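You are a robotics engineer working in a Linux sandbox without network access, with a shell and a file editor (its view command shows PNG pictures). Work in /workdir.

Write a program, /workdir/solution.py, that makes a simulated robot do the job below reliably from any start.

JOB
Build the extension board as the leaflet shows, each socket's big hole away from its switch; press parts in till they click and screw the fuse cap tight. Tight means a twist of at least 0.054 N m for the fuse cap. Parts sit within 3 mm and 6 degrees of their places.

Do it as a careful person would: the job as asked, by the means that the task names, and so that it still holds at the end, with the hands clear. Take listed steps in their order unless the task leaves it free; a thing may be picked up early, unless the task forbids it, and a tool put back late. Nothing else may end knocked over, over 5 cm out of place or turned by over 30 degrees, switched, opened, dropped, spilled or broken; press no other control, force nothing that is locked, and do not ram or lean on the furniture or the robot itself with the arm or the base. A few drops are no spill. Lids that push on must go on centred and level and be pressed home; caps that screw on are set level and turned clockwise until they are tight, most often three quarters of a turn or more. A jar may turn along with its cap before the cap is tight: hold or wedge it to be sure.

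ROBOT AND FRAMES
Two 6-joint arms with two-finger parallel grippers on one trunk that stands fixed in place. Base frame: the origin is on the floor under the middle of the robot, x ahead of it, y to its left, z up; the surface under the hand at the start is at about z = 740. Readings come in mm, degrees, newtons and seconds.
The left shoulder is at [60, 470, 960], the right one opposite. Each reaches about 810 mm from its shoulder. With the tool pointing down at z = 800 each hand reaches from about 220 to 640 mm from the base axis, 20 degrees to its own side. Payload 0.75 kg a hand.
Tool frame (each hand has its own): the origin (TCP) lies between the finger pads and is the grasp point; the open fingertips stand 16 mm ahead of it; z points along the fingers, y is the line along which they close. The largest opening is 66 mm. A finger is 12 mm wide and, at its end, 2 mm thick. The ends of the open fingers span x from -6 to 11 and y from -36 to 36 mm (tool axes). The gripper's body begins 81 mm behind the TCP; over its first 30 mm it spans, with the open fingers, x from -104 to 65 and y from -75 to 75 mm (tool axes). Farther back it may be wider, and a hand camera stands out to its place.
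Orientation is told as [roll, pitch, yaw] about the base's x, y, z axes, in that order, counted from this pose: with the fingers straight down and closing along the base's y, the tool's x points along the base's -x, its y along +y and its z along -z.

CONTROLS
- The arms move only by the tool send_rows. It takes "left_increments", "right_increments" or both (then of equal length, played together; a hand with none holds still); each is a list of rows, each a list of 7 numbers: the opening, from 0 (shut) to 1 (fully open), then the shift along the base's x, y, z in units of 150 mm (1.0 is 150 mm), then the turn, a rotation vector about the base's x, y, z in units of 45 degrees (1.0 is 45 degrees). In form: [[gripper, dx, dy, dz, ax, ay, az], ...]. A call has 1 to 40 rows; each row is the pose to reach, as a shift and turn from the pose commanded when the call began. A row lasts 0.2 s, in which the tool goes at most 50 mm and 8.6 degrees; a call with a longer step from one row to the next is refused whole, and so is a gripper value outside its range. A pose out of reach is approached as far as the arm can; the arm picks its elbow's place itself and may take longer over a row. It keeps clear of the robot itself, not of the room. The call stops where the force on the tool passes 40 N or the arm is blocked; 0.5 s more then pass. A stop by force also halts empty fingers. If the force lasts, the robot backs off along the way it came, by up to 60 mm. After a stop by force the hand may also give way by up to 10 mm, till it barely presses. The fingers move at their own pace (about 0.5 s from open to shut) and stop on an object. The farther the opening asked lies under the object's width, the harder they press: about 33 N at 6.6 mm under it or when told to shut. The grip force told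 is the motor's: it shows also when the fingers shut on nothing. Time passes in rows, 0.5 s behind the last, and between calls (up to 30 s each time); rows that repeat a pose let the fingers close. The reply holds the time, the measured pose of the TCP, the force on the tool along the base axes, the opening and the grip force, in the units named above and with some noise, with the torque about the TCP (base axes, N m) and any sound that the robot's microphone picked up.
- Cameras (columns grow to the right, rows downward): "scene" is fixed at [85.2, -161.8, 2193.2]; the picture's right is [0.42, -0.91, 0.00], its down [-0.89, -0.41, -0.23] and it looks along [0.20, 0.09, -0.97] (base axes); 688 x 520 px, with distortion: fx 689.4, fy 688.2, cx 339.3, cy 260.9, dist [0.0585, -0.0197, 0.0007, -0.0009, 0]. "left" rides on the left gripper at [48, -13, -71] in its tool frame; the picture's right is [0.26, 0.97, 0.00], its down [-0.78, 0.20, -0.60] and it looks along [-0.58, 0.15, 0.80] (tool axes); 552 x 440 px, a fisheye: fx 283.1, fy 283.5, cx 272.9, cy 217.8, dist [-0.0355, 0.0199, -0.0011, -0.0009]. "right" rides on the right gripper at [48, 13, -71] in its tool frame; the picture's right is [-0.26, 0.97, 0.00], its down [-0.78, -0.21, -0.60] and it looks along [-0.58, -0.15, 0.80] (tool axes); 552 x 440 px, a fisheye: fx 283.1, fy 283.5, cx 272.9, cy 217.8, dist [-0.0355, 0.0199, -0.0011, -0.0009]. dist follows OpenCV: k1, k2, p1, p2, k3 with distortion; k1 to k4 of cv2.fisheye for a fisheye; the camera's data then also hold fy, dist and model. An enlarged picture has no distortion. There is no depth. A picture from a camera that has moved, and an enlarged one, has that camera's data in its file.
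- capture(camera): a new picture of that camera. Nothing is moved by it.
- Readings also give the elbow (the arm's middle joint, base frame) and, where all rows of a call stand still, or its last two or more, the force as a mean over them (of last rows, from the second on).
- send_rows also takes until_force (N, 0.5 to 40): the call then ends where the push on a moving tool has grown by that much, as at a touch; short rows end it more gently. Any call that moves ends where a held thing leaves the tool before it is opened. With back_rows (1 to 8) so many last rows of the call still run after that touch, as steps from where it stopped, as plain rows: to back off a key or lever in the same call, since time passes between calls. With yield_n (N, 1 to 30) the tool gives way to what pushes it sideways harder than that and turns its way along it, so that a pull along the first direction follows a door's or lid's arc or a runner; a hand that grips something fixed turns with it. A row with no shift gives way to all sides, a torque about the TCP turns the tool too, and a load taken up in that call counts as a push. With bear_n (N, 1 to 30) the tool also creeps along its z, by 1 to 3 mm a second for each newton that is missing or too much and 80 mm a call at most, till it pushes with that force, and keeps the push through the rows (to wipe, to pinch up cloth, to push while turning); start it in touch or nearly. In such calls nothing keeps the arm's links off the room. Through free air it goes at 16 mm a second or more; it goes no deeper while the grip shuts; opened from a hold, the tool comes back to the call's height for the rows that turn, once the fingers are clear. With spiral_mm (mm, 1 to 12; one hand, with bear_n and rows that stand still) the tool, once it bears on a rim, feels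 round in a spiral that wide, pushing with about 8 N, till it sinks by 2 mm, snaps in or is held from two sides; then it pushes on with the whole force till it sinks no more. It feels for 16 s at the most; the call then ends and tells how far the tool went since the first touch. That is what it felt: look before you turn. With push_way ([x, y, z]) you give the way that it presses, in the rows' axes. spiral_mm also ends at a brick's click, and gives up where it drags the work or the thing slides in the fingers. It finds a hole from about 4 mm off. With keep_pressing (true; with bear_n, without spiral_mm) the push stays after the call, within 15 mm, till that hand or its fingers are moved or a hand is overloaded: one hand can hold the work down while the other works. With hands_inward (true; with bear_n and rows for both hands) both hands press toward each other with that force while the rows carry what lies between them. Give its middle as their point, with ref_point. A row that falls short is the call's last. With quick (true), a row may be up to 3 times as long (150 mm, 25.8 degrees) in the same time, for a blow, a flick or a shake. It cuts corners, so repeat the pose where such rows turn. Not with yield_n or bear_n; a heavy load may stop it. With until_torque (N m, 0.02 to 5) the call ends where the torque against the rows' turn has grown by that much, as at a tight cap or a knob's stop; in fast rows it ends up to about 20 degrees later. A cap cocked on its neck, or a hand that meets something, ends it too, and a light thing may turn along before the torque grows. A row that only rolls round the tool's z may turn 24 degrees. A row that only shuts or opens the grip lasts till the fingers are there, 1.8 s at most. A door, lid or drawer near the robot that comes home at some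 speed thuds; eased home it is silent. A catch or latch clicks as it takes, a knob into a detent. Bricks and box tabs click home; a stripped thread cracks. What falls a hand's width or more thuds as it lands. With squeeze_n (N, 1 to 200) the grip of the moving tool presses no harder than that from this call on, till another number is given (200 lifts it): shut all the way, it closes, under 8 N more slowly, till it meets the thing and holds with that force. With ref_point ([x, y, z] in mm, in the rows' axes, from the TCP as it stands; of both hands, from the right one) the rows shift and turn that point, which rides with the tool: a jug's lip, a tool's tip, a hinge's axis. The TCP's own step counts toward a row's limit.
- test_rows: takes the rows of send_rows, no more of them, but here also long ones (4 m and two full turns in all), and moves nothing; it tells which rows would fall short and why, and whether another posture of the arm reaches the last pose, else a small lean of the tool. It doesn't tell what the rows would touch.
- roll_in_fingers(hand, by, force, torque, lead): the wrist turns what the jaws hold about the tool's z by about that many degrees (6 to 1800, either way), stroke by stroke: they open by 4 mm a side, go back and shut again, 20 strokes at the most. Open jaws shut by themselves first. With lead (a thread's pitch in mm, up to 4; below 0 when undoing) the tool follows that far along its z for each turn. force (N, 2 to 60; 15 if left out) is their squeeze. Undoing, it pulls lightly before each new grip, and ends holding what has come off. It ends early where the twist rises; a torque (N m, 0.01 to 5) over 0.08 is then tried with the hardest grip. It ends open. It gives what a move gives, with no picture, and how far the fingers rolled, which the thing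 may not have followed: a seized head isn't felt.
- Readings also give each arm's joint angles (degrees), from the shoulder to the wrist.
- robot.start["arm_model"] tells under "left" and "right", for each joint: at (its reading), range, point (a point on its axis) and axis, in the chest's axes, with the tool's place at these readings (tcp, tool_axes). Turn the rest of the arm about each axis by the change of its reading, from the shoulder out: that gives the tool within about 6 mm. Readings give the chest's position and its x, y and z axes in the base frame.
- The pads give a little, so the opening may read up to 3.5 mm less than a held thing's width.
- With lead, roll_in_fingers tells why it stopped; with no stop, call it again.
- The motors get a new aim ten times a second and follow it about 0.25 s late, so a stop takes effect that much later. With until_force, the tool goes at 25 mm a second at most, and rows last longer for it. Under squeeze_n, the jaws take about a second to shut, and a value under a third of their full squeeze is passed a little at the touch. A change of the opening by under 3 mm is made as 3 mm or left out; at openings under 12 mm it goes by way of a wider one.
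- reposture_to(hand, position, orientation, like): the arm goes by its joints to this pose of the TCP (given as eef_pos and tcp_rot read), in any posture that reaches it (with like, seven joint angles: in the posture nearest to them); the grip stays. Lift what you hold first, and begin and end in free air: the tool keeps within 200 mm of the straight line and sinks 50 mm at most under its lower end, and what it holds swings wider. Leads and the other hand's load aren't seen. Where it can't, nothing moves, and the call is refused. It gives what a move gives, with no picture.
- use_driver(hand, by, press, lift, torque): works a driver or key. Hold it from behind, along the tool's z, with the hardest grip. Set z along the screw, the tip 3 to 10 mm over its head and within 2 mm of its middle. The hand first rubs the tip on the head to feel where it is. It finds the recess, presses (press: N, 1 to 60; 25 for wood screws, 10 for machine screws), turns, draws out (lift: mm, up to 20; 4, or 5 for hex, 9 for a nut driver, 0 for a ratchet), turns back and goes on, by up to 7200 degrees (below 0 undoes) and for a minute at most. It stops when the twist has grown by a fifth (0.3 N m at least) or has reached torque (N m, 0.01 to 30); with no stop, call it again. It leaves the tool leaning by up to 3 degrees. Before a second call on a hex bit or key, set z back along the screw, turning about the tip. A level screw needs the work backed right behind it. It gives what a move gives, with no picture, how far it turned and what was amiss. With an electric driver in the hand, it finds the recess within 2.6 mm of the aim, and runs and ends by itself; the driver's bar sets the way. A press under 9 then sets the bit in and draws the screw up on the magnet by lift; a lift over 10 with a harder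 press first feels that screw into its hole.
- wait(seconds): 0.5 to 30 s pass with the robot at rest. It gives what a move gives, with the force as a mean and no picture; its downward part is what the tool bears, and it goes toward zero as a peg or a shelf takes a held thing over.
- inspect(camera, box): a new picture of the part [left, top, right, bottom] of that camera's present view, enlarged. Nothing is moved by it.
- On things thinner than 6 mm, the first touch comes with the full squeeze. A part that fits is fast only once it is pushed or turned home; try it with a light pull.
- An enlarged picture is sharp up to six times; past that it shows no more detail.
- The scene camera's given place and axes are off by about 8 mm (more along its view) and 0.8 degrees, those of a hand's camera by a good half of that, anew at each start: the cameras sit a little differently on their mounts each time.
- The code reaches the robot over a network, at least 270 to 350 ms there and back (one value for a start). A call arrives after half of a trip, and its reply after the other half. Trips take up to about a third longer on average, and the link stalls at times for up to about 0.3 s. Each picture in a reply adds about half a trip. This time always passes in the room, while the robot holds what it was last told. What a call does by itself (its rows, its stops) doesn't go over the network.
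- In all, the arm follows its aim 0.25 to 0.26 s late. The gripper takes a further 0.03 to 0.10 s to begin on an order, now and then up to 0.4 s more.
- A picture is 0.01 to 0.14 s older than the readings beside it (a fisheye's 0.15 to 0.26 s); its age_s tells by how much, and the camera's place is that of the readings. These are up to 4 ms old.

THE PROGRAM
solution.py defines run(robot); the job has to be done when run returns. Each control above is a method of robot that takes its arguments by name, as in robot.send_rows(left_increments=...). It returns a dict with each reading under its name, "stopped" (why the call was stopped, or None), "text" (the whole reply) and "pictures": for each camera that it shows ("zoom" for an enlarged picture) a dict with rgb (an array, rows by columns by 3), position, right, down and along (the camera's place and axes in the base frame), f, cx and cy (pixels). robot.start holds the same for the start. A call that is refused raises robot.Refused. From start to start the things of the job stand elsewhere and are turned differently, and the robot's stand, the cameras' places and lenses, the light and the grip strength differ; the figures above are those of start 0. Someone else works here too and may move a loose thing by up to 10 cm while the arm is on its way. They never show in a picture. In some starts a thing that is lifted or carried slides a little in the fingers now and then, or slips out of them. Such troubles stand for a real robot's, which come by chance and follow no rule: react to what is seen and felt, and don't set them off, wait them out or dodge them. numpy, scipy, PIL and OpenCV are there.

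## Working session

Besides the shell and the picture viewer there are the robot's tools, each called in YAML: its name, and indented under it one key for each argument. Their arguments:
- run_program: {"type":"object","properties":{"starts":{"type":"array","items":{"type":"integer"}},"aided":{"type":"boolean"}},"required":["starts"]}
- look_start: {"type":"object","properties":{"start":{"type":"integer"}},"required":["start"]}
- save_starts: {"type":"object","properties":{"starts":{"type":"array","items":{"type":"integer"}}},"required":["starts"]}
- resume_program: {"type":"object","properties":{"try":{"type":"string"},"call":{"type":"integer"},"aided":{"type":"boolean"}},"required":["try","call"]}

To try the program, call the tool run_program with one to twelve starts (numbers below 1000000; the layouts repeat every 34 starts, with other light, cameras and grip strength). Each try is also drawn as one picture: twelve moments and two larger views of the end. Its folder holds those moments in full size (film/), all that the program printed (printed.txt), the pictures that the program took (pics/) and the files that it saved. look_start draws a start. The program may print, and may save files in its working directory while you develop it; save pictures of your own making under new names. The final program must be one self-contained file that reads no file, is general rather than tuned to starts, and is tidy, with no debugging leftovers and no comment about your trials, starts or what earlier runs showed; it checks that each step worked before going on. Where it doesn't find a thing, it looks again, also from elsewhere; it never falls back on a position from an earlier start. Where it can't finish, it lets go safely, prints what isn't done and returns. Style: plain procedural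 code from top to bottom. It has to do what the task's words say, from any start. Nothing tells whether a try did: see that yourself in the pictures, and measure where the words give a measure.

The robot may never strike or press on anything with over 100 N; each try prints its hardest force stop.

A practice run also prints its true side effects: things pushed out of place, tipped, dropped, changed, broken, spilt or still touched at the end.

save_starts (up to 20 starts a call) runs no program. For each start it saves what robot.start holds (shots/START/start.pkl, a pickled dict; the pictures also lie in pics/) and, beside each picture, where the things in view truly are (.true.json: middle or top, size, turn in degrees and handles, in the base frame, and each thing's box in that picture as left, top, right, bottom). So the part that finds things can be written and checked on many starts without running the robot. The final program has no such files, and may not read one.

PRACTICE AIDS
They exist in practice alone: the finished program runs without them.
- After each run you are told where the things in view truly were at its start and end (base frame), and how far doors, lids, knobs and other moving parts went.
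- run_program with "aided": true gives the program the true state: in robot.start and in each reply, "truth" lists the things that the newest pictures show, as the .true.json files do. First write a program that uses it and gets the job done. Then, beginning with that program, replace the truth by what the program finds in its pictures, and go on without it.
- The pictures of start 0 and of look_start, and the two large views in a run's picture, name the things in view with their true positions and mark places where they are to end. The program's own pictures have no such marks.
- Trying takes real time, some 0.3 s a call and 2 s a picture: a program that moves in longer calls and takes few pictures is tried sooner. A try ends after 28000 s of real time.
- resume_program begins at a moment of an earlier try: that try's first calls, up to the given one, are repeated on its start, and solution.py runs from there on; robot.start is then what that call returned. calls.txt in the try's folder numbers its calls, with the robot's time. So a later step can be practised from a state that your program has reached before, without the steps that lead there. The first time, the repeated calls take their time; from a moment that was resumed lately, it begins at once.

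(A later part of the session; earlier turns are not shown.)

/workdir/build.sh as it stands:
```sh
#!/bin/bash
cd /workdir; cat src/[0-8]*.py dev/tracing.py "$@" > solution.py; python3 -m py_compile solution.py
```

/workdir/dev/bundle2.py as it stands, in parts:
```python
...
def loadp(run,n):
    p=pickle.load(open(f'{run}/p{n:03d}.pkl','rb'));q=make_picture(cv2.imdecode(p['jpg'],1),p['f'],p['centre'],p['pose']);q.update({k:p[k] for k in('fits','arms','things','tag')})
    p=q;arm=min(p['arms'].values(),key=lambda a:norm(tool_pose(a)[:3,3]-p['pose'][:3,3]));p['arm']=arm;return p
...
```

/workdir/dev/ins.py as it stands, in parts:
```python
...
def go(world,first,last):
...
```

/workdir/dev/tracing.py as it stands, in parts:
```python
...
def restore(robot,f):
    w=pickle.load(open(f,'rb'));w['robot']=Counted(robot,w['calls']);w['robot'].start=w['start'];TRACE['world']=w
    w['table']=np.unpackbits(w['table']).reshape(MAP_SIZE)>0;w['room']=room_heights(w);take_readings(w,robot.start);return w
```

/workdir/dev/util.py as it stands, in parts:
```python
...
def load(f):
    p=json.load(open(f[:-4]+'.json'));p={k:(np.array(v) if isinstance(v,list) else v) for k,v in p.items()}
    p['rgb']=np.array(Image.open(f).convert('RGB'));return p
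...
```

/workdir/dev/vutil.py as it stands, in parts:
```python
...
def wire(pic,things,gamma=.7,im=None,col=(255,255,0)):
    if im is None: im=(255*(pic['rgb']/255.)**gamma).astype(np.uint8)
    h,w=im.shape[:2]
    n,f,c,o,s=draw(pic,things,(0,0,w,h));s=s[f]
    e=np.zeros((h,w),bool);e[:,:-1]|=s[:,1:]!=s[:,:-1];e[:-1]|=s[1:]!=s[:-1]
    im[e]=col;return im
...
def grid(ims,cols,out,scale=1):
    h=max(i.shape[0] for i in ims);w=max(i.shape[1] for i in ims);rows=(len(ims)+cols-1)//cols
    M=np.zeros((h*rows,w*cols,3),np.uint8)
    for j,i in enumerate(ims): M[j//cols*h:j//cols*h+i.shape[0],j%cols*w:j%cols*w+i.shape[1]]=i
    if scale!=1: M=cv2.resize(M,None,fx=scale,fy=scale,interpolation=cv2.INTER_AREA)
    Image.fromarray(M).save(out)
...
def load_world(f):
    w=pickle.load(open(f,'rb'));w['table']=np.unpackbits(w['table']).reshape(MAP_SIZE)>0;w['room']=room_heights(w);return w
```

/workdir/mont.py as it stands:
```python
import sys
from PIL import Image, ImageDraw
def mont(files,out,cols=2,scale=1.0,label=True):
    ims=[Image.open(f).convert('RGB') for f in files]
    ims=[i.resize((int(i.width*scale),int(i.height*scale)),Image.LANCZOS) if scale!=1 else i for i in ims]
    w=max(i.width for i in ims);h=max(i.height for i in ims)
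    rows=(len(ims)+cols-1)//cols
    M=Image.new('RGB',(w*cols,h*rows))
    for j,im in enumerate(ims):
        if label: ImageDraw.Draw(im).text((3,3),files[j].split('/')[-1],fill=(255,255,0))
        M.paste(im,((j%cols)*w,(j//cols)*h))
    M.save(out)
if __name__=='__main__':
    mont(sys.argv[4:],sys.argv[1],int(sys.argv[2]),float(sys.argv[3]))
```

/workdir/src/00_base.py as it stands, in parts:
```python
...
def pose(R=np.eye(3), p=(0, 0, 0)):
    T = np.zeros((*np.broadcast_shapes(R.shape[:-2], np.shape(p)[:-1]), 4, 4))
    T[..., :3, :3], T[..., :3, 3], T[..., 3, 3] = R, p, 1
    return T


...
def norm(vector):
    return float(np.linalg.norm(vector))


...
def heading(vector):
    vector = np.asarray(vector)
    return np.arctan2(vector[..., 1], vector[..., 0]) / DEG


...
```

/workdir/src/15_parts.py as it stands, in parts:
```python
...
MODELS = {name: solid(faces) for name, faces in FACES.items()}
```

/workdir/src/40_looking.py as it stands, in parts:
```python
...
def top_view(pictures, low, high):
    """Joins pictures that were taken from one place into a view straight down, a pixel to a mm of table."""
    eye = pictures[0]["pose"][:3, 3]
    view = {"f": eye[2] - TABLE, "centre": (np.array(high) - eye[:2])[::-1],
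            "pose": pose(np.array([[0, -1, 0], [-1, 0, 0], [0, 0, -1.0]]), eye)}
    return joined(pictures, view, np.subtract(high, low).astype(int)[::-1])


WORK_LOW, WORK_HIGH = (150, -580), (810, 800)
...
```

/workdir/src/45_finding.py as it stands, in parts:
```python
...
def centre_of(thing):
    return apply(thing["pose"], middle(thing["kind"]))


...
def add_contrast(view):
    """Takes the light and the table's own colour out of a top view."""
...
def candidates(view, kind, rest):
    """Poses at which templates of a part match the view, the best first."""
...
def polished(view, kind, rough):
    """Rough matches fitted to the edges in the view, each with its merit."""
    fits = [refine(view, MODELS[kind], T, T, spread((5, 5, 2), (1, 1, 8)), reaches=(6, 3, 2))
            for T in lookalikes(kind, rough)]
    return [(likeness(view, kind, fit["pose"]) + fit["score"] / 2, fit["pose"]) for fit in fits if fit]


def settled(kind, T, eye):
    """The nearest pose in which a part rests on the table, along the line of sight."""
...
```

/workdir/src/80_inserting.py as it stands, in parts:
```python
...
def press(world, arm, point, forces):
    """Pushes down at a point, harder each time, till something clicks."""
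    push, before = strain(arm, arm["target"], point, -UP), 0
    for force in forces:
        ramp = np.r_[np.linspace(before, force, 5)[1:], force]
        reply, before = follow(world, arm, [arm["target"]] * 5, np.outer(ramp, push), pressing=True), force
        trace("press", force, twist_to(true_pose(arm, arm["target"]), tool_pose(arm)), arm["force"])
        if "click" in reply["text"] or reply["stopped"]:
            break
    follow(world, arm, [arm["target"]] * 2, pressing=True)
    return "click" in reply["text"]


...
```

View /workdir/v/a.png

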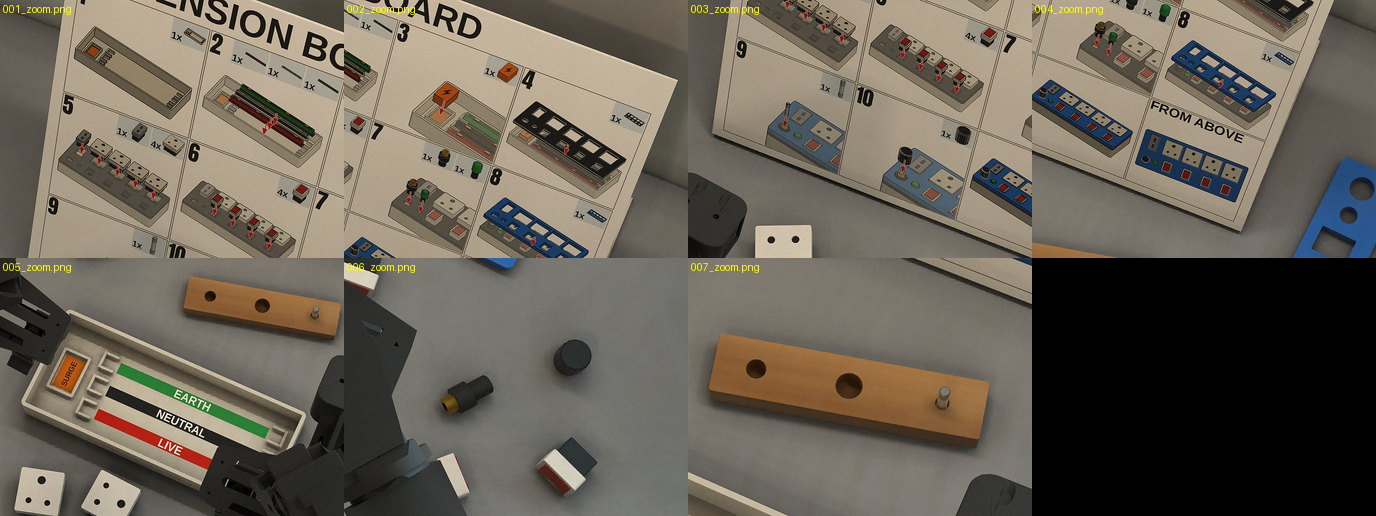

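```bash
cd /workdir && sed -i 's/if "click" in reply\["text"\] or reply\["stopped"\]:/if "snap" in reply["text"] or reply["stopped"]:/; s/return "click" in reply\["text"\]/return "snap" in reply["text"]/' src/80_inserting.py && cat dev/t8.py && python3 -c "
import json
for x in json.load(open('shots/0/pics/000_scene.true.json')) if False else []: pass
" ; ls shots/0 shots/0/pics; python3 - <<'E'
import json
d=json.load(open('/workdir/shots/0/pics/000_scene.true.json'))
for x in (d if isinstance(d,list) else d.get('things',d)): print(x)
E
```

```text
exec(open('dev/vutil.py').read())
ims=[]
for d in sys.argv[1:]:
    n=int(d.split('start')[1]);w=fake_world(n)
    v=add_contrast(top_view(pickle.load(open(d+'/tiles.pkl','rb')),WORK_LOW,WORK_HIGH,1))
    t0=time.time();read_survey(w,v);F=w['things']
    print(d,'%.0fs'%(time.time()-t0),len(F),' '.join('%s:%d'%(t['kind'][:4],t['merit']*100) for t in F),w['leaflet'][:2,3])
    pickle.dump(w,open(f'dev/world{n}.pkl','wb'))
    t0=time.time();m=relief(w)
    im=wire(v,[(MODELS[t['kind']],t['pose']) for t in F],1);P=project(v,apply(w['leaflet'],[(0,-215,0),(0,215,0)]))[0].astype(int);cv2.line(im,P[0],P[1],(255,0,0),3)
    ims.append(im)
grid(ims,2,'v/a%s.png'%sys.argv[1][-1],.4)
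shots/0:
pics
start.pkl

shots/0/pics:
000_left.json
000_left.png
000_left.true.json
000_right.json
000_right.png
000_right.true.json
000_scene.json
000_scene.png
000_scene.true.json
{'name': 'board shell', 'centre': [438.0, 24.0, 757.0], 'size': [268.0, 112.0, 34.0], 'yaw': -91.0, 'tilt': 0, 'foot_top_z': [740.0, 774.0], 'box': [270, 184, 402, 268]}
{'name': 'earth rail', 'centre': [377.0, 322.0, 748.0], 'size': [200.0, 12.0, 16.0], 'yaw': -67.0, 'tilt': 0, 'foot_top_z': [740.0, 756.0], 'box': [158, 202, 249, 209]}
{'name': 'neutral rail', 'centre': [305.0, 364.0, 748.0], 'size': [200.0, 12.0, 16.0], 'yaw': 87.0, 'tilt': 0, 'foot_top_z': [740.0, 756.0], 'box': [133, 208, 213, 250]}
{'name': 'live rail', 'centre': [247.0, 272.0, 748.0], 'size': [200.0, 12.0, 16.0], 'yaw': 89.0, 'tilt': 0, 'foot_top_z': [740.0, 756.0], 'box': [156, 246, 239, 288]}
{'name': 'surge guard', 'centre': [242.0, -253.0, 748.0], 'size': [24.0, 40.0, 16.0], 'yaw': 26.0, 'tilt': 0, 'foot_top_z': [740.0, 756.0], 'box': [409, 361, 429, 373]}
{'name': 'grid frame', 'centre': [564.0, 444.0, 746.0], 'size': [268.0, 112.0, 11.0], 'yaw': -69.0, 'tilt': 0, 'foot_top_z': [740.0, 751.0], 'box': [130, 87, 251, 139]}
{'name': 'socket module', 'centre': [594.0, 174.0, 754.0], 'size': [44.0, 45.0, 28.0], 'yaw': 115.0, 'tilt': 0, 'foot_top_z': [740.0, 768.0], 'box': [293, 134, 313, 156]}
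{'name': 'switch module', 'centre': [458.0, -195.0, 751.0], 'size': [22.0, 30.0, 28.0], 'yaw': 3.0, 'tilt': 82, 'foot_top_z': [738.0, 763.0], 'box': [426, 255, 441, 273]}
{'name': 'socket module', 'centre': [311.0, 103.0, 754.0], 'size': [44.0, 45.0, 28.0], 'yaw': -75.0, 'tilt': 0, 'foot_top_z': [740.0, 768.0], 'box': [267, 257, 290, 281]}
{'name': 'switch module', 'centre': [285.0, -402.0, 751.0], 'size': [22.0, 30.0, 28.0], 'yaw': 12.0, 'tilt': 82, 'foot_top_z': [738.0, 763.0], 'box': [486, 369, 502, 386]}
{'name': 'socket module', 'centre': [333.0, 35.0, 754.0], 'size': [44.0, 45.0, 28.0], 'yaw': 176.0, 'tilt': 0, 'foot_top_z': [740.0, 768.0], 'box': [297, 258, 326, 287]}
{'name': 'switch module', 'centre': [342.0, -306.0, 751.0], 'size': [22.0, 30.0, 28.0], 'yaw': 134.0, 'tilt': 82, 'foot_top_z': [738.0, 763.0], 'box': [459, 325, 469, 339]}
{'name': 'socket module', 'centre': [325.0, -158.0, 754.0], 'size': [44.0, 45.0, 28.0], 'yaw': 103.0, 'tilt': 0, 'foot_top_z': [740.0, 768.0], 'box': [381, 300, 401, 324]}
{'name': 'switch module', 'centre': [387.0, -382.0, 751.0], 'size': [22.0, 30.0, 28.0], 'yaw': -23.0, 'tilt': 82, 'foot_top_z': [738.0, 763.0], 'box': [491, 319, 512, 338]}
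{'name': 'charging module', 'centre': [303.0, -91.0, 751.0], 'size': [22.0, 45.0, 28.0], 'yaw': -168.0, 'tilt': 82, 'foot_top_z': [738.0, 763.0], 'box': [349, 300, 372, 317]}
{'name': 'pilot lamp', 'centre': [556.0, 267.0, 747.0], 'size': [14.0, 14.0, 30.0], 'yaw': 33.0, 'tilt': 90, 'foot_top_z': [740.0, 754.0]}
```

```bash
cd /workdir && cat > dev/t12.py <<'E'
exec(open('dev/vutil.py').read())
w=load_world('runs/026_start0/ck_done4.pkl')
for t in w['things']: print(t['kind'],t['state'],centre_of(t).round(),round(t.get('merit',0),2),heading(t['pose'][:3,2]).round(),heading(t['pose'][:3,0]).round())
v=add_contrast(top_view(pickle.load(open('runs/010_start0/tiles.pkl','rb')),WORK_LOW,WORK_HIGH))
ms=[]
for T in candidates(v,'charger',(82.9,0)):
    if norm(T[:2,3]-(310,-105))<30:
        ms+=polished(v,'charger',T)
for m,T in ms: print(m,settled('charger',T,v['pose'][:3,3]).round(3).tolist())
Image.fromarray(wire(v,[(MODELS['charger'],max(ms,key=lambda m:m[0])[1])],.7)[350:650,600:1050]).resize((1350,900)).save('v/a.png')
E
python3 dev/t12.py
```

```text
shell loose [427.  11. 758.] 1.1 166.0 -93.0
cover loose [ 646. -257.  745.] 1.41 0.0 177.0
block loose [587. -33. 748.] 1.21 0.0 104.0
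live rail seated [399.  -8. 755.] 1.26 166.0 -93.0
neutral rail seated [426.  -9. 755.] 1.33 166.0 -93.0
earth rail seated [453. -11. 755.] 1.33 166.0 -93.0
socket loose [594. 160. 754.] 1.37 0.0 116.0
socket loose [315.  86. 754.] 1.28 0.0 -73.0
socket loose [ 333. -172.  754.] 1.27 0.0 103.0
socket loose [338.  19. 754.] 1.19 0.0 177.0
surge guard seated [433. 118. 755.] 1.4 166.0 -93.0
lamp loose [555. 250. 747.] 1.39 -55.0 -55.0
switch loose [ 352. -319.  751.] 1.39 -45.0 -45.0
holder loose [ 415. -311.  750.] 1.38 144.0 144.0
switch loose [ 465. -207.  751.] 1.35 -178.0 -178.0
switch loose [ 398. -393.  751.] 1.34 158.0 158.0
switch loose [ 297. -415.  751.] 1.28 -167.0 -167.0
cap loose [ 472. -368.  752.] 1.27 0.0 0.0
charger loose [379.  35. 751.] 1.06 -6.0 -6.0
frame seated [427.  11. 778.] 1.36 166.0 -93.0
1.174026792432055 [[0.12, -0.224, 0.967, 297.683], [0.028, 0.975, 0.222, -108.67], [-0.992, 0.0, 0.124, 748.839], [0.0, 0.0, 0.0, 1.0]]
0.77575051208411 [[-0.12, 0.229, -0.966, 311.622], [-0.028, -0.974, -0.227, -105.154], [-0.992, 0.0, 0.124, 748.839], [0.0, 0.0, 0.0, 1.0]]
0.9277649614546034 [[-0.121, 0.217, -0.969, 296.476], [-0.027, -0.976, -0.215, -108.406], [-0.992, 0.0, 0.124, 748.839], [0.0, 0.0, 0.0, 1.0]]
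0.8499966603125969 [[0.12, -0.228, 0.966, 285.063], [0.028, 0.974, 0.226, -113.611], [-0.992, 0.0, 0.124, 748.839], [0.0, 0.0, 0.0, 1.0]]
```

View /workdir/v/a.png

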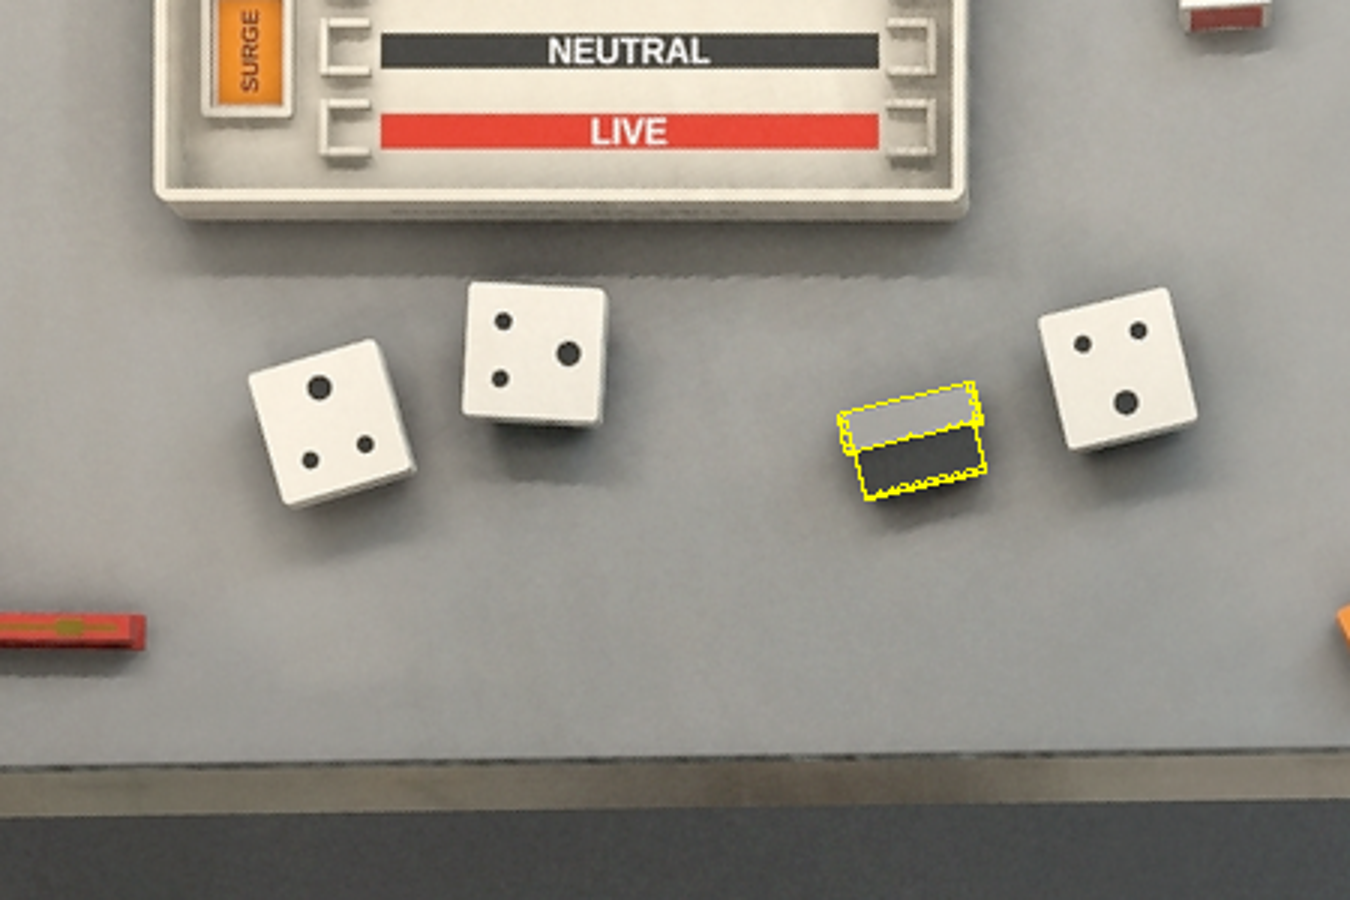

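```bash
cd /workdir && cat > dev/e23.py <<'E'
def run(robot):
    world=restore(robot,'/workdir/runs/026_start0/ck_done4.pkl')
    t=[t for t in world['things'] if t['kind']=='charger'][0]
    T=np.array([[0.12, -0.224, 0.967, 297.683], [0.028, 0.975, 0.222, -108.67], [-0.992, 0.0, 0.124, 748.839], [0.0, 0.0, 0.0, 1.0]])
    t['pose']=pose(Rotation.from_matrix(T[:3,:3]).as_matrix(),T[:3,3])
    go(world,5,8)
E
./build.sh dev/ins.py dev/e23.py
```

```text
(no output)
```

resume_program:
  try: "026_start0"
  call: 355

```text
start 0: the program ran to its end; ended at 856 s after 63 calls; force stops 1, the hardest at 43 N; side effects: xb socket0 is still touched; picture: runs/030_start0/film.png
truly, at the start (base frame, mm): board shell middle [438.0, 24.0, 757.0], turned -91.0 degrees; earth rail middle [377.0, 322.0, 748.0], turned -67.0 degrees; neutral rail middle [305.0, 364.0, 748.0], turned 87.0 degrees; live rail middle [247.0, 272.0, 748.0], turned 89.0 degrees; surge guard middle [242.0, -253.0, 748.0], turned 26.0 degrees; grid frame middle [564.0, 444.0, 746.0], turned -69.0 degrees; socket module middle [594.0, 174.0, 754.0], turned 115.0 degrees; switch module middle [458.0, -195.0, 751.0], turned 3.0 degrees; socket module middle [311.0, 103.0, 754.0], turned -75.0 degrees; switch module middle [285.0, -402.0, 751.0], turned 12.0 degrees; socket module middle [333.0, 35.0, 754.0], turned 176.0 degrees; switch module middle [342.0, -306.0, 751.0], turned 134.0 degrees; socket module middle [325.0, -158.0, 754.0], turned 103.0 degrees; switch module middle [387.0, -382.0, 751.0], turned -23.0 degrees; charging module middle [303.0, -91.0, 751.0], turned -168.0 degrees; pilot lamp middle [556.0, 267.0, 747.0], turned 33.0 degrees
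truly, at the end (base frame, mm): board shell middle [430.0, 21.0, 757.0], turned -95.0 degrees; earth rail middle [454.0, -1.0, 754.0], turned 85.0 degrees; neutral rail middle [428.0, 2.0, 754.0], turned -95.0 degrees; live rail middle [401.0, 4.0, 754.0], turned -95.0 degrees; cartridge fuse middle [596.0, -76.0, 760.0], turned -77.0 degrees; surge guard middle [439.0, 129.0, 754.0], turned 85.0 degrees; grid frame middle [430.0, 22.0, 776.0], turned -95.0 degrees; socket module middle [459.0, 75.0, 780.0], turned -95.0 degrees; switch module middle [458.0, -195.0, 751.0], turned 3.0 degrees; socket module middle [311.0, 103.0, 754.0], turned -75.0 degrees; switch module middle [285.0, -402.0, 751.0], turned 12.0 degrees; socket module middle [333.0, 35.0, 754.0], turned 176.0 degrees; switch module middle [342.0, -306.0, 751.0], turned 134.0 degrees; socket module middle [325.0, -158.0, 754.0], turned 103.0 degrees; switch module middle [387.0, -382.0, 751.0], turned -23.0 degrees; charging module middle [463.0, 129.0, 788.0], turned 85.0 degrees
 10. 44.] 
[380] in hand charger [(0.81), (0.78)] [-1.26  0.35  1.74  0.38  0.45 -0.29] #6
[380] board 0.56 [ 0.36  0.21  0.07 -0.32  0.45 -0.05] #7
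[382] above [-1  1] [ -2.38  -1.25  -3.91  -9.17 -20.99  -0.13] 
[385] dipped [ -2.73  -2.15   3.38  -9.21 -20.94  -0.25] 
[386] stage [ -2.43  -0.2    2.83  -9.18 -21.2   -0.9 ] [-6.4 -0.8  3.1] 
[387] stage [ 2.97  6.66  1.8   0.61 -0.54 -0.4 ] [2.3 1.  3.6] 
[388] stage [ 2.92  6.98  3.06  0.91 -1.   -0.15] [-8.6 11.5 21.3] 
[389] in hand charger [(0.84), (0.77)] [-2.57  0.35  1.47 -0.27  0.12  0.1 ] #8
[389] board 0.62 [ 4.96 -1.31 -0.62 -0.26  0.3  -1.37] #9
[389] in? 11.7 [-7.01  0.77 11.28  1.02 -0.41  0.46] 
[391] press 6 [ 5.51  2.36 12.61 -0.09 -0.36 -0.39] [-8.6  7.8 28.8] 
[392] press 12 [ 5.55  2.45 11.98  1.24 -1.25 -1.03] [-6.1  2.9 35.5] 
[393] ROBOT send_rows stopped in row 5 (left hand): the force on the tool passed its limit at 43 N (the readings are from after the stop); the commanded pose is now the measured one
[393] press 18 [ 5.07  2.54 10.74  2.44 -2.1  -2.16] [-2.6  0.7  0.1] 
[395] pressed False [-2.46  7.37  7.47  2.11 -0.43 -1.23] 
[398] board 0.49 [ 4.03 -3.89  0.41  0.14  0.   -0.26] #10
[398] check 0.2 [-0.56  0.77  2.92 -0.14 -0.41 -0.08] #11
CHECKPOINT done5 398
===== 6 socket
[398] plan socket left True 0.8 45 [461.69  60.03 764.98] tilts [10, 9] 
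[400] look socket [(0.78), (0.42), (0.45), (0.41)] [ 2.96  1.01  0.46 -0.11 -0.03 -0.91] #12
[402] at grasp [-0.97  0.05 -0.39  0.1   0.14  0.17] [-0.9  0.5  2.9] 
[403] shut 43.7 45 [-0.43 -0.61 -0.47 -0.12 -0.05 -0.23] [-2.6  1.3  4.1] 
[407] in hand socket [(0.85), (0.78)] [ 3.29  0.38 -0.17  0.01  0.28 -0.05] #13
[407] board 0.46 [ 0.28 -0.08  0.14  0.39  0.02 -0.1 ] #14
CHECKPOINT above6 407
[407] corners [52.42 -0.36  2.14  2.12] [-11.   8.  23.   6.] [14. 16. 16. 14.] [44. 55. 52. 41.] 
[409] in hand socket [(0.89), (0.79)] [ 3.1   0.3  -0.1   0.15  0.09  0.02] #15
[409] board 0.51 [-0.33  0.58  0.21  0.47  0.11 -0.06] #16
[411] above [-1  1] [ -2.59  -2.3   -1.52  -9.54 -10.44   0.18] 
[414] dipped [ -2.82  -2.77   4.54  -9.57 -10.54  -0.01] 
[415] stage [  0.72   0.75   4.57  -9.52 -10.24  -0.65] [-10.    7.   -0.3] 
[416] stage [ 1.79  2.89  9.75  0.2   0.1  -0.05] [ 2.  -4.7  2. ] 
[417] stage [ 1.35  2.52 14.41  0.3   0.09 -0.02] [-1.6  1.6  5.4] 
[418] in hand socket [(0.85), (0.79)] [ 3.2   0.25 -0.26  0.29  0.05  0.16] #17
[418] board 0.41 [ 0.81  0.3  -0.18  0.13  0.33  0.18] #18
SETBACK the board isn't where it was
```

```bash
cd /workdir && head -30 runs/030_start0/printed.txt; python3 mont.py v/a.png 3 0.6 runs/030_start0/o00[1679].jpg runs/030_start0/o01[0168].jpg runs/030_start0/o017.jpg
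```

```text
===== 5 charger
[355] plan charger right False 6.8 45 [336.99 -69.19 748.84] tilts [2, 2] 
[358] look charger [(0.88), (0.37)] [-3.32 -0.37  0.81  0.04 -1.48 -0.49] #1
[360] at grasp [ 0.27  0.15  0.89  0.33 -0.1  -0.12] [0.4 0.  2.7] 
[361] shut 43.7 45 [-0.64 -1.03  0.54 -0.17 -0.1  -0.03] [-2.  -2.9  2.6] 
[364] in hand charger [(0.86), (0.81)] [ 0.09  0.15  0.93  0.53  1.3  -0.24] #2
[366] put down [ 0.33  1.24  0.08  0.22 -0.15 -0.03] [-2.9 -3.1  2.9] 
[368] plan charger left True 2.8 45 [456.75 115.16 765.98] tilts [38, 45] 
[371] look charger [(0.78), (0.51)] [ 2.63  1.91  0.58 -0.01 -0.18  0.06] #3
[374] at grasp [-0.97  0.46  0.04  0.21 -0.08 -0.25] [-1.2  6.3  2.8] 
[375] shut 43.7 45 [-0.81 -0.27  0.04  0.03 -0.17 -0.27] [-2.2  6.5  3.3] 
[378] in hand charger [(0.8), (0.85)] [-0.58  0.35  2.45  0.09  2.69 -0.14] #4
[378] board 0.62 [-0.49 -0.3  -1.36  0.03  0.06  0.21] #5
CHECKPOINT above5 378
[378] corners [ 1.53 -0.1   4.09  4.15] [26. 21. 26. 17.] [16. 17. 17. 17.] [46. 10. 10. 44.] 
[380] in hand charger [(0.81), (0.78)] [-1.26  0.35  1.74  0.38  0.45 -0.29] #6
[380] board 0.56 [ 0.36  0.21  0.07 -0.32  0.45 -0.05] #7
[382] above [-1  1] [ -2.38  -1.25  -3.91  -9.17 -20.99  -0.13] 
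[385] dipped [ -2.73  -2.15   3.38  -9.21 -20.94  -0.25] 
[386] stage [ -2.43  -0.2    2.83  -9.18 -21.2   -0.9 ] [-6.4 -0.8  3.1] 
[387] stage [ 2.97  6.66  1.8   0.61 -0.54 -0.4 ] [2.3 1.  3.6] 
[388] stage [ 2.92  6.98  3.06  0.91 -1.   -0.15] [-8.6 11.5 21.3] 
[389] in hand charger [(0.84), (0.77)] [-2.57  0.35  1.47 -0.27  0.12  0.1 ] #8
[389] board 0.62 [ 4.96 -1.31 -0.62 -0.26  0.3  -1.37] #9
[389] in? 11.7 [-7.01  0.77 11.28  1.02 -0.41  0.46] 
[391] press 6 [ 5.51  2.36 12.61 -0.09 -0.36 -0.39] [-8.6  7.8 28.8] 
[392] press 12 [ 5.55  2.45 11.98  1.24 -1.25 -1.03] [-6.1  2.9 35.5] 
[393] ROBOT send_rows stopped in row 5 (left hand): the force on the tool passed its limit at 43 N (the readings are from after the stop); the commanded pose is now the measured one
[393] press 18 [ 5.07  2.54 10.74  2.44 -2.1  -2.16] [-2.6  0.7  0.1] 
[395] pressed False [-2.46  7.37  7.47  2.11 -0.43 -1.23] 
```

View /workdir/v/a.png

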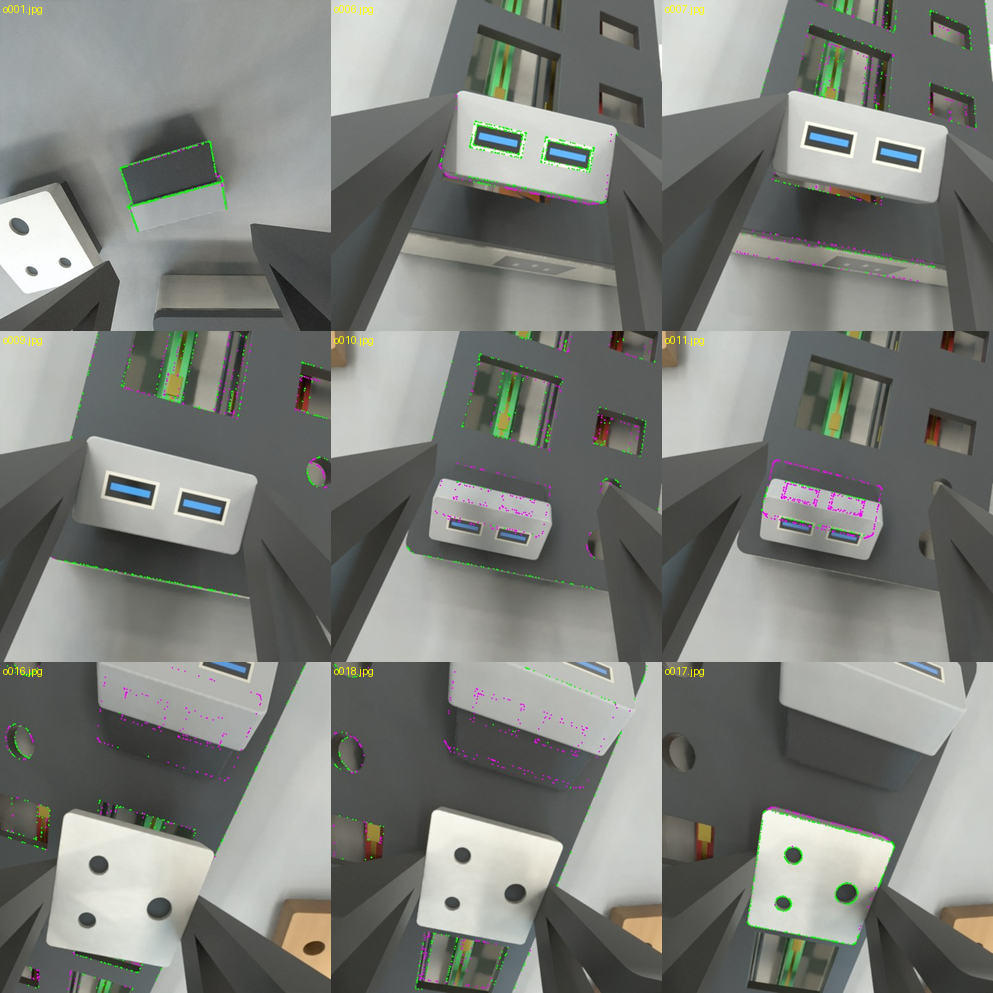

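```bash
cd /workdir && for d in runs/011_* runs/026_start0 runs/030_start0; do echo $d $(stat -c '%y' $(ls -tr $d/* -d | head -1) | cut -c12-19) $(stat -c '%y' $d/film.png | cut -c12-19) $(wc -l < $d/calls.txt); done; ls runs/030_start0 | head -60; cat dev/bundle2.py; cat dev/b3.py; ps aux --sort=-%cpu | head -5
```

```text
runs/011_start1 00:00:00 00:00:00 26
runs/011_start11 00:00:00 00:00:00 26
runs/011_start14 00:00:00 00:00:00 26
runs/011_start24 00:00:00 00:00:00 26
runs/011_start25 00:00:00 00:00:00 26
runs/011_start31 00:00:00 00:00:00 26
runs/011_start32 00:00:00 00:00:00 27
runs/011_start4 00:00:00 00:00:00 26
runs/011_start8 00:00:00 00:00:00 27
runs/011_start9 00:00:00 00:00:00 26
runs/026_start0 00:00:00 00:00:00 386
runs/030_start0 00:00:00 00:00:00 418
calls.txt
ck_above5.pkl
ck_above6.pkl
ck_done5.pkl
film
film.png
o001.jpg
o002.jpg
o003.jpg
o004.jpg
o005.jpg
o006.jpg
o007.jpg
o008.jpg
o009.jpg
o010.jpg
o011.jpg
o012.jpg
o013.jpg
o014.jpg
o015.jpg
o016.jpg
o017.jpg
o018.jpg
p001.pkl
p002.pkl
p003.pkl
p004.pkl
p005.pkl
p006.pkl
p007.pkl
p008.pkl
p009.pkl
p010.pkl
p011.pkl
p012.pkl
p013.pkl
p014.pkl
p015.pkl
p016.pkl
p017.pkl
p018.pkl
pics
printed.txt
solution.py
exec(open('dev/bundle.py').read())
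def loadp(run,n):
    p=pickle.load(open(f'{run}/p{n:03d}.pkl','rb'));q=make_picture(cv2.imdecode(p['jpg'],1),p['f'],p['centre'],p['pose']);q.update({k:p[k] for k in('fits','arms','things','tag')})
    p=q;arm=min(p['arms'].values(),key=lambda a:norm(tool_pose(a)[:3,3]-p['pose'][:3,3]));p['arm']=arm;return p
def joint(build,par,free,pics,T,rounds=(14,10,8,6,4,3,3),sig=1.5,C=spread(.6,.25),out=None,others=None):
    par=dict(par);p0=dict(par);n=len(free);N=n+6+6*len(pics);E=np.zeros((len(pics),6));Ci=np.linalg.inv(C)
    for reach in rounds:
      for rep in range(2):
        m=solid(build(par));a,b=segs(m);V=m['points'];dV=[]
        for k in free:
            q=dict(par);q[k]+=0.01;dV.append((solid(build(q))['points']-V)/0.01)
        dV=np.array(dV);H=np.eye(N)*1e-3;g=np.zeros(N);H[:n,:n]+=np.eye(n)/sig**2;g[:n]=[(p0[k]-par[k])/sig**2 for k in free];fits=[]
        for i,pic in enumerate(pics):
            Ti=nudged(T,E[i]);e=model_edges(pic,m,Ti,[fingers(pic['arm'])],count=1200);X=e['points']
            d=V[b]-V[a];t=np.clip(np.einsum('nsk,sk->ns',X[:,None]-V[a],d)/((d*d).sum(1)+1e-9),0,1)
            dist=np.linalg.norm(V[a]+t[...,None]*d-X[:,None],axis=2);s=dist.argmin(1);t=t[np.arange(len(s)),s]
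            X=V[a[s]]+t[:,None]*d[s]
            px,mo=pixel_motion(pic,Ti,X);off,st,seen=find_edges(pic,e,px,reach)
            J=np.einsum('nk,nkj->nj',e['normals'],mo)
            dX=dV[:,a[s]]*(1-t)[:,None]+dV[:,b[s]]*t[:,None]
            A=np.zeros((len(J),N));A[:,:n]=np.einsum('nj,pnj->np',J[:,:3],dX@Ti[:3,:3].T);A[:,n:n+6]=J;sl=slice(n+6+6*i,n+12+6*i);A[:,sl]=J
            w=st*np.maximum(1-(off/(reach+.5))**2,0)**2*.3/reach
            H+=A.T@(A*w[:,None]);g+=A.T@(w*off);H[sl,sl]+=Ci;g[sl]-=Ci@E[i]
            fits.append({'pose':Ti,'edges':e,'matched':(np.abs(off)<1.6)*np.minimum(st/.35,1)})
        x=np.linalg.solve(H,g)
        for k,v in zip(free,x): par[k]+=v
        T=nudged(T,x[n:n+6]);E+=x[n+6:].reshape(-1,6)
    sd=np.sqrt(np.diag(np.linalg.inv(H)))
    print(' '.join(f'{k}={par[k]:.2f}({s:.2f})' for k,s in zip(free,sd)))
    print('  scores',np.round([f['matched'].mean() for f in fits],2),'z',round(T[2,3],1),'tilt',round(np.arccos(min(T[2,2],1))/DEG,1),'E',E.std(0))
    return par,[overlay(p,[f]) for p,f in zip(pics,fits)]
exec(open('dev/bundle2.py').read())
R='runs/015_start0';IM=[]
def go(name,first,build,par,fixed=(),T=None,sel=range(6),**k):
    pics=[loadp(R,first+i) for i in sel];print(name)
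    k={'rounds':(24,18,14,10,8,6,4,3,3),'C':spread(1.,.3),'sig':.7,**k}
    p,ims=joint(build,par,[k for k in par if k not in fixed],pics,pics[0]['fits'][0] if T is None else T(pics[0]['fits'][0]),**k);IM.extend(ims);return p
def bx(l,w,z0,z1,c,s,r,s0=None): return prism(rectangle(l-2*s,w-2*s,radius=r),z0+(s if s0 is None else s0),z1-s,c)
def mod(p,b,h,c): return prism(rectangle(b[0]-2*p['sb'],b[1]-2*p['sb'],radius=p['rb']),p['sb'],p['h']+p['s'],'dark')+bx(*h,p['h'],28,c,p['s'],p['r'])
M=dict(s=.3,sb=.2,r=.9,rb=.6,h=16)
go('socket',16,lambda p:mod(p,(36,40),(44,45),'white')+patch(circle(p['d1'],0,p['y1']),28+p['pz'],'black')+patch(circle(p['d2'],p['x2'],p['y2']),28+p['pz'],'black')+patch(circle(p['d2'],-p['x2'],p['y2']),28+p['pz'],'black'),
   dict(M,d1=8.3,y1=11.8,d2=5.9,x2=9.5,y2=-10.4,pz=-.1),('pz',))
go('charger',30,lambda p:mod(p,(18,40),(22,45),'grey')+sum([patch(rectangle(p['fx'],p['fy'],0,k*p['y']),27.8,'white')+patch(rectangle(p['ux'],p['uy'],0,k*p['y']),27.9,'black') for k in(1,-1)],[]),
   dict(M,ux=5.4,uy=12.1,y=9.5,fx=7,fy=13.7))
go('surge',51,lambda p:bx(24,40,0,16,'orange',p['s'],p['r']),dict(s=.3,r=.9))
go('switch',58,lambda p:mod(p,(18,p['by']),(22,30),'white')+prism(rectangle(p['rx'],p['ry']),27.6,p['t2'],'rocker'),dict(M,by=25,rx=16,ry=24,t2=29))
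grid(IM,6,f'v/a.png',.46)
USER       PID %CPU %MEM    VSZ   RSS TTY      STAT START   TIME COMMAND
root         1  0.3  0.3  66112 13432 ?        S<Ll Dec27   0:45 /process_api --firecracker-init --addr 0.0.0.0:2024 --max-ws-buffer-size 32768 --block-local-connections --log-vsock-port 5002 --control-vsock-port 5001 --listen-vsock-port 2024 --tcp-readiness-only --auth-required
root      3250  0.2  0.0      0     0 ?        I    00:52   0:18 [kdamond.0]
root      1551  0.0  0.0      0     0 ?        I    Dec27   0:01 [kworker/1:2-events]
```

```bash
cd /workdir && cat > dev/t13.py <<'E'
exec(open('dev/bundle2.py').read())
ims=[]
for n in (2,4,6,8):
    p=loadp('runs/030_start0',n);ims.append(cv2.resize(wire(p,[(MODELS['charger'],p['fits'][0])],1),None,fx=1.3,fy=1.3))
    print(p['rgb'].shape,p['f'],norm(p['fits'][0][:3,3]-p['pose'][:3,3]))
grid(ims,2,'v/a.png')
E
python3 dev/t13.py
```

```text
(552, 552, 3) 433.3 90.18387381757728
(552, 552, 3) 504.1 117.91937926697754
(552, 552, 3) 565.7 117.72463269041779
(552, 552, 3) 586.4 118.25438987255878
```

View /workdir/v/a.png

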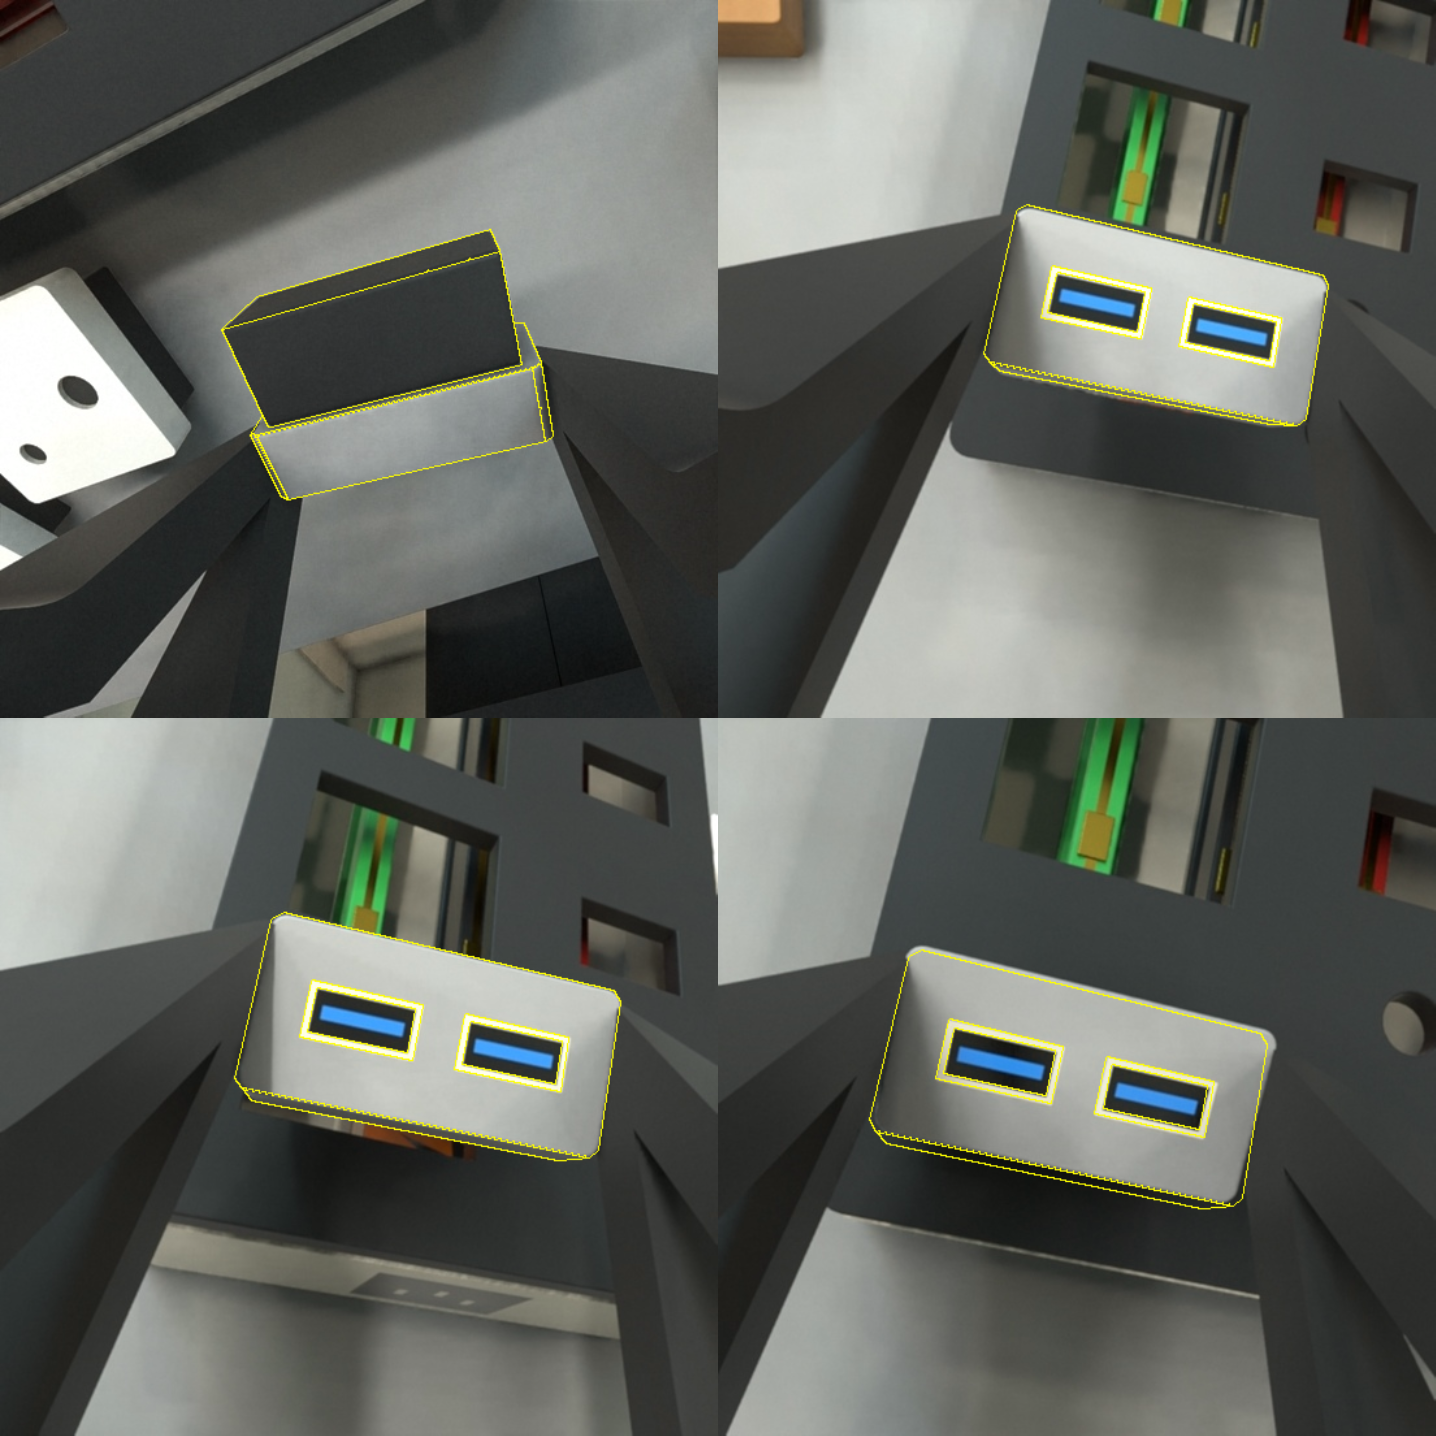

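```bash
cd /workdir && python3 mont.py v/a.png 2 1.3 runs/030_start0/o005.jpg runs/030_start0/o007.jpg runs/030_start0/o014.jpg runs/030_start0/o009.jpg
```

```text
(no output)
```

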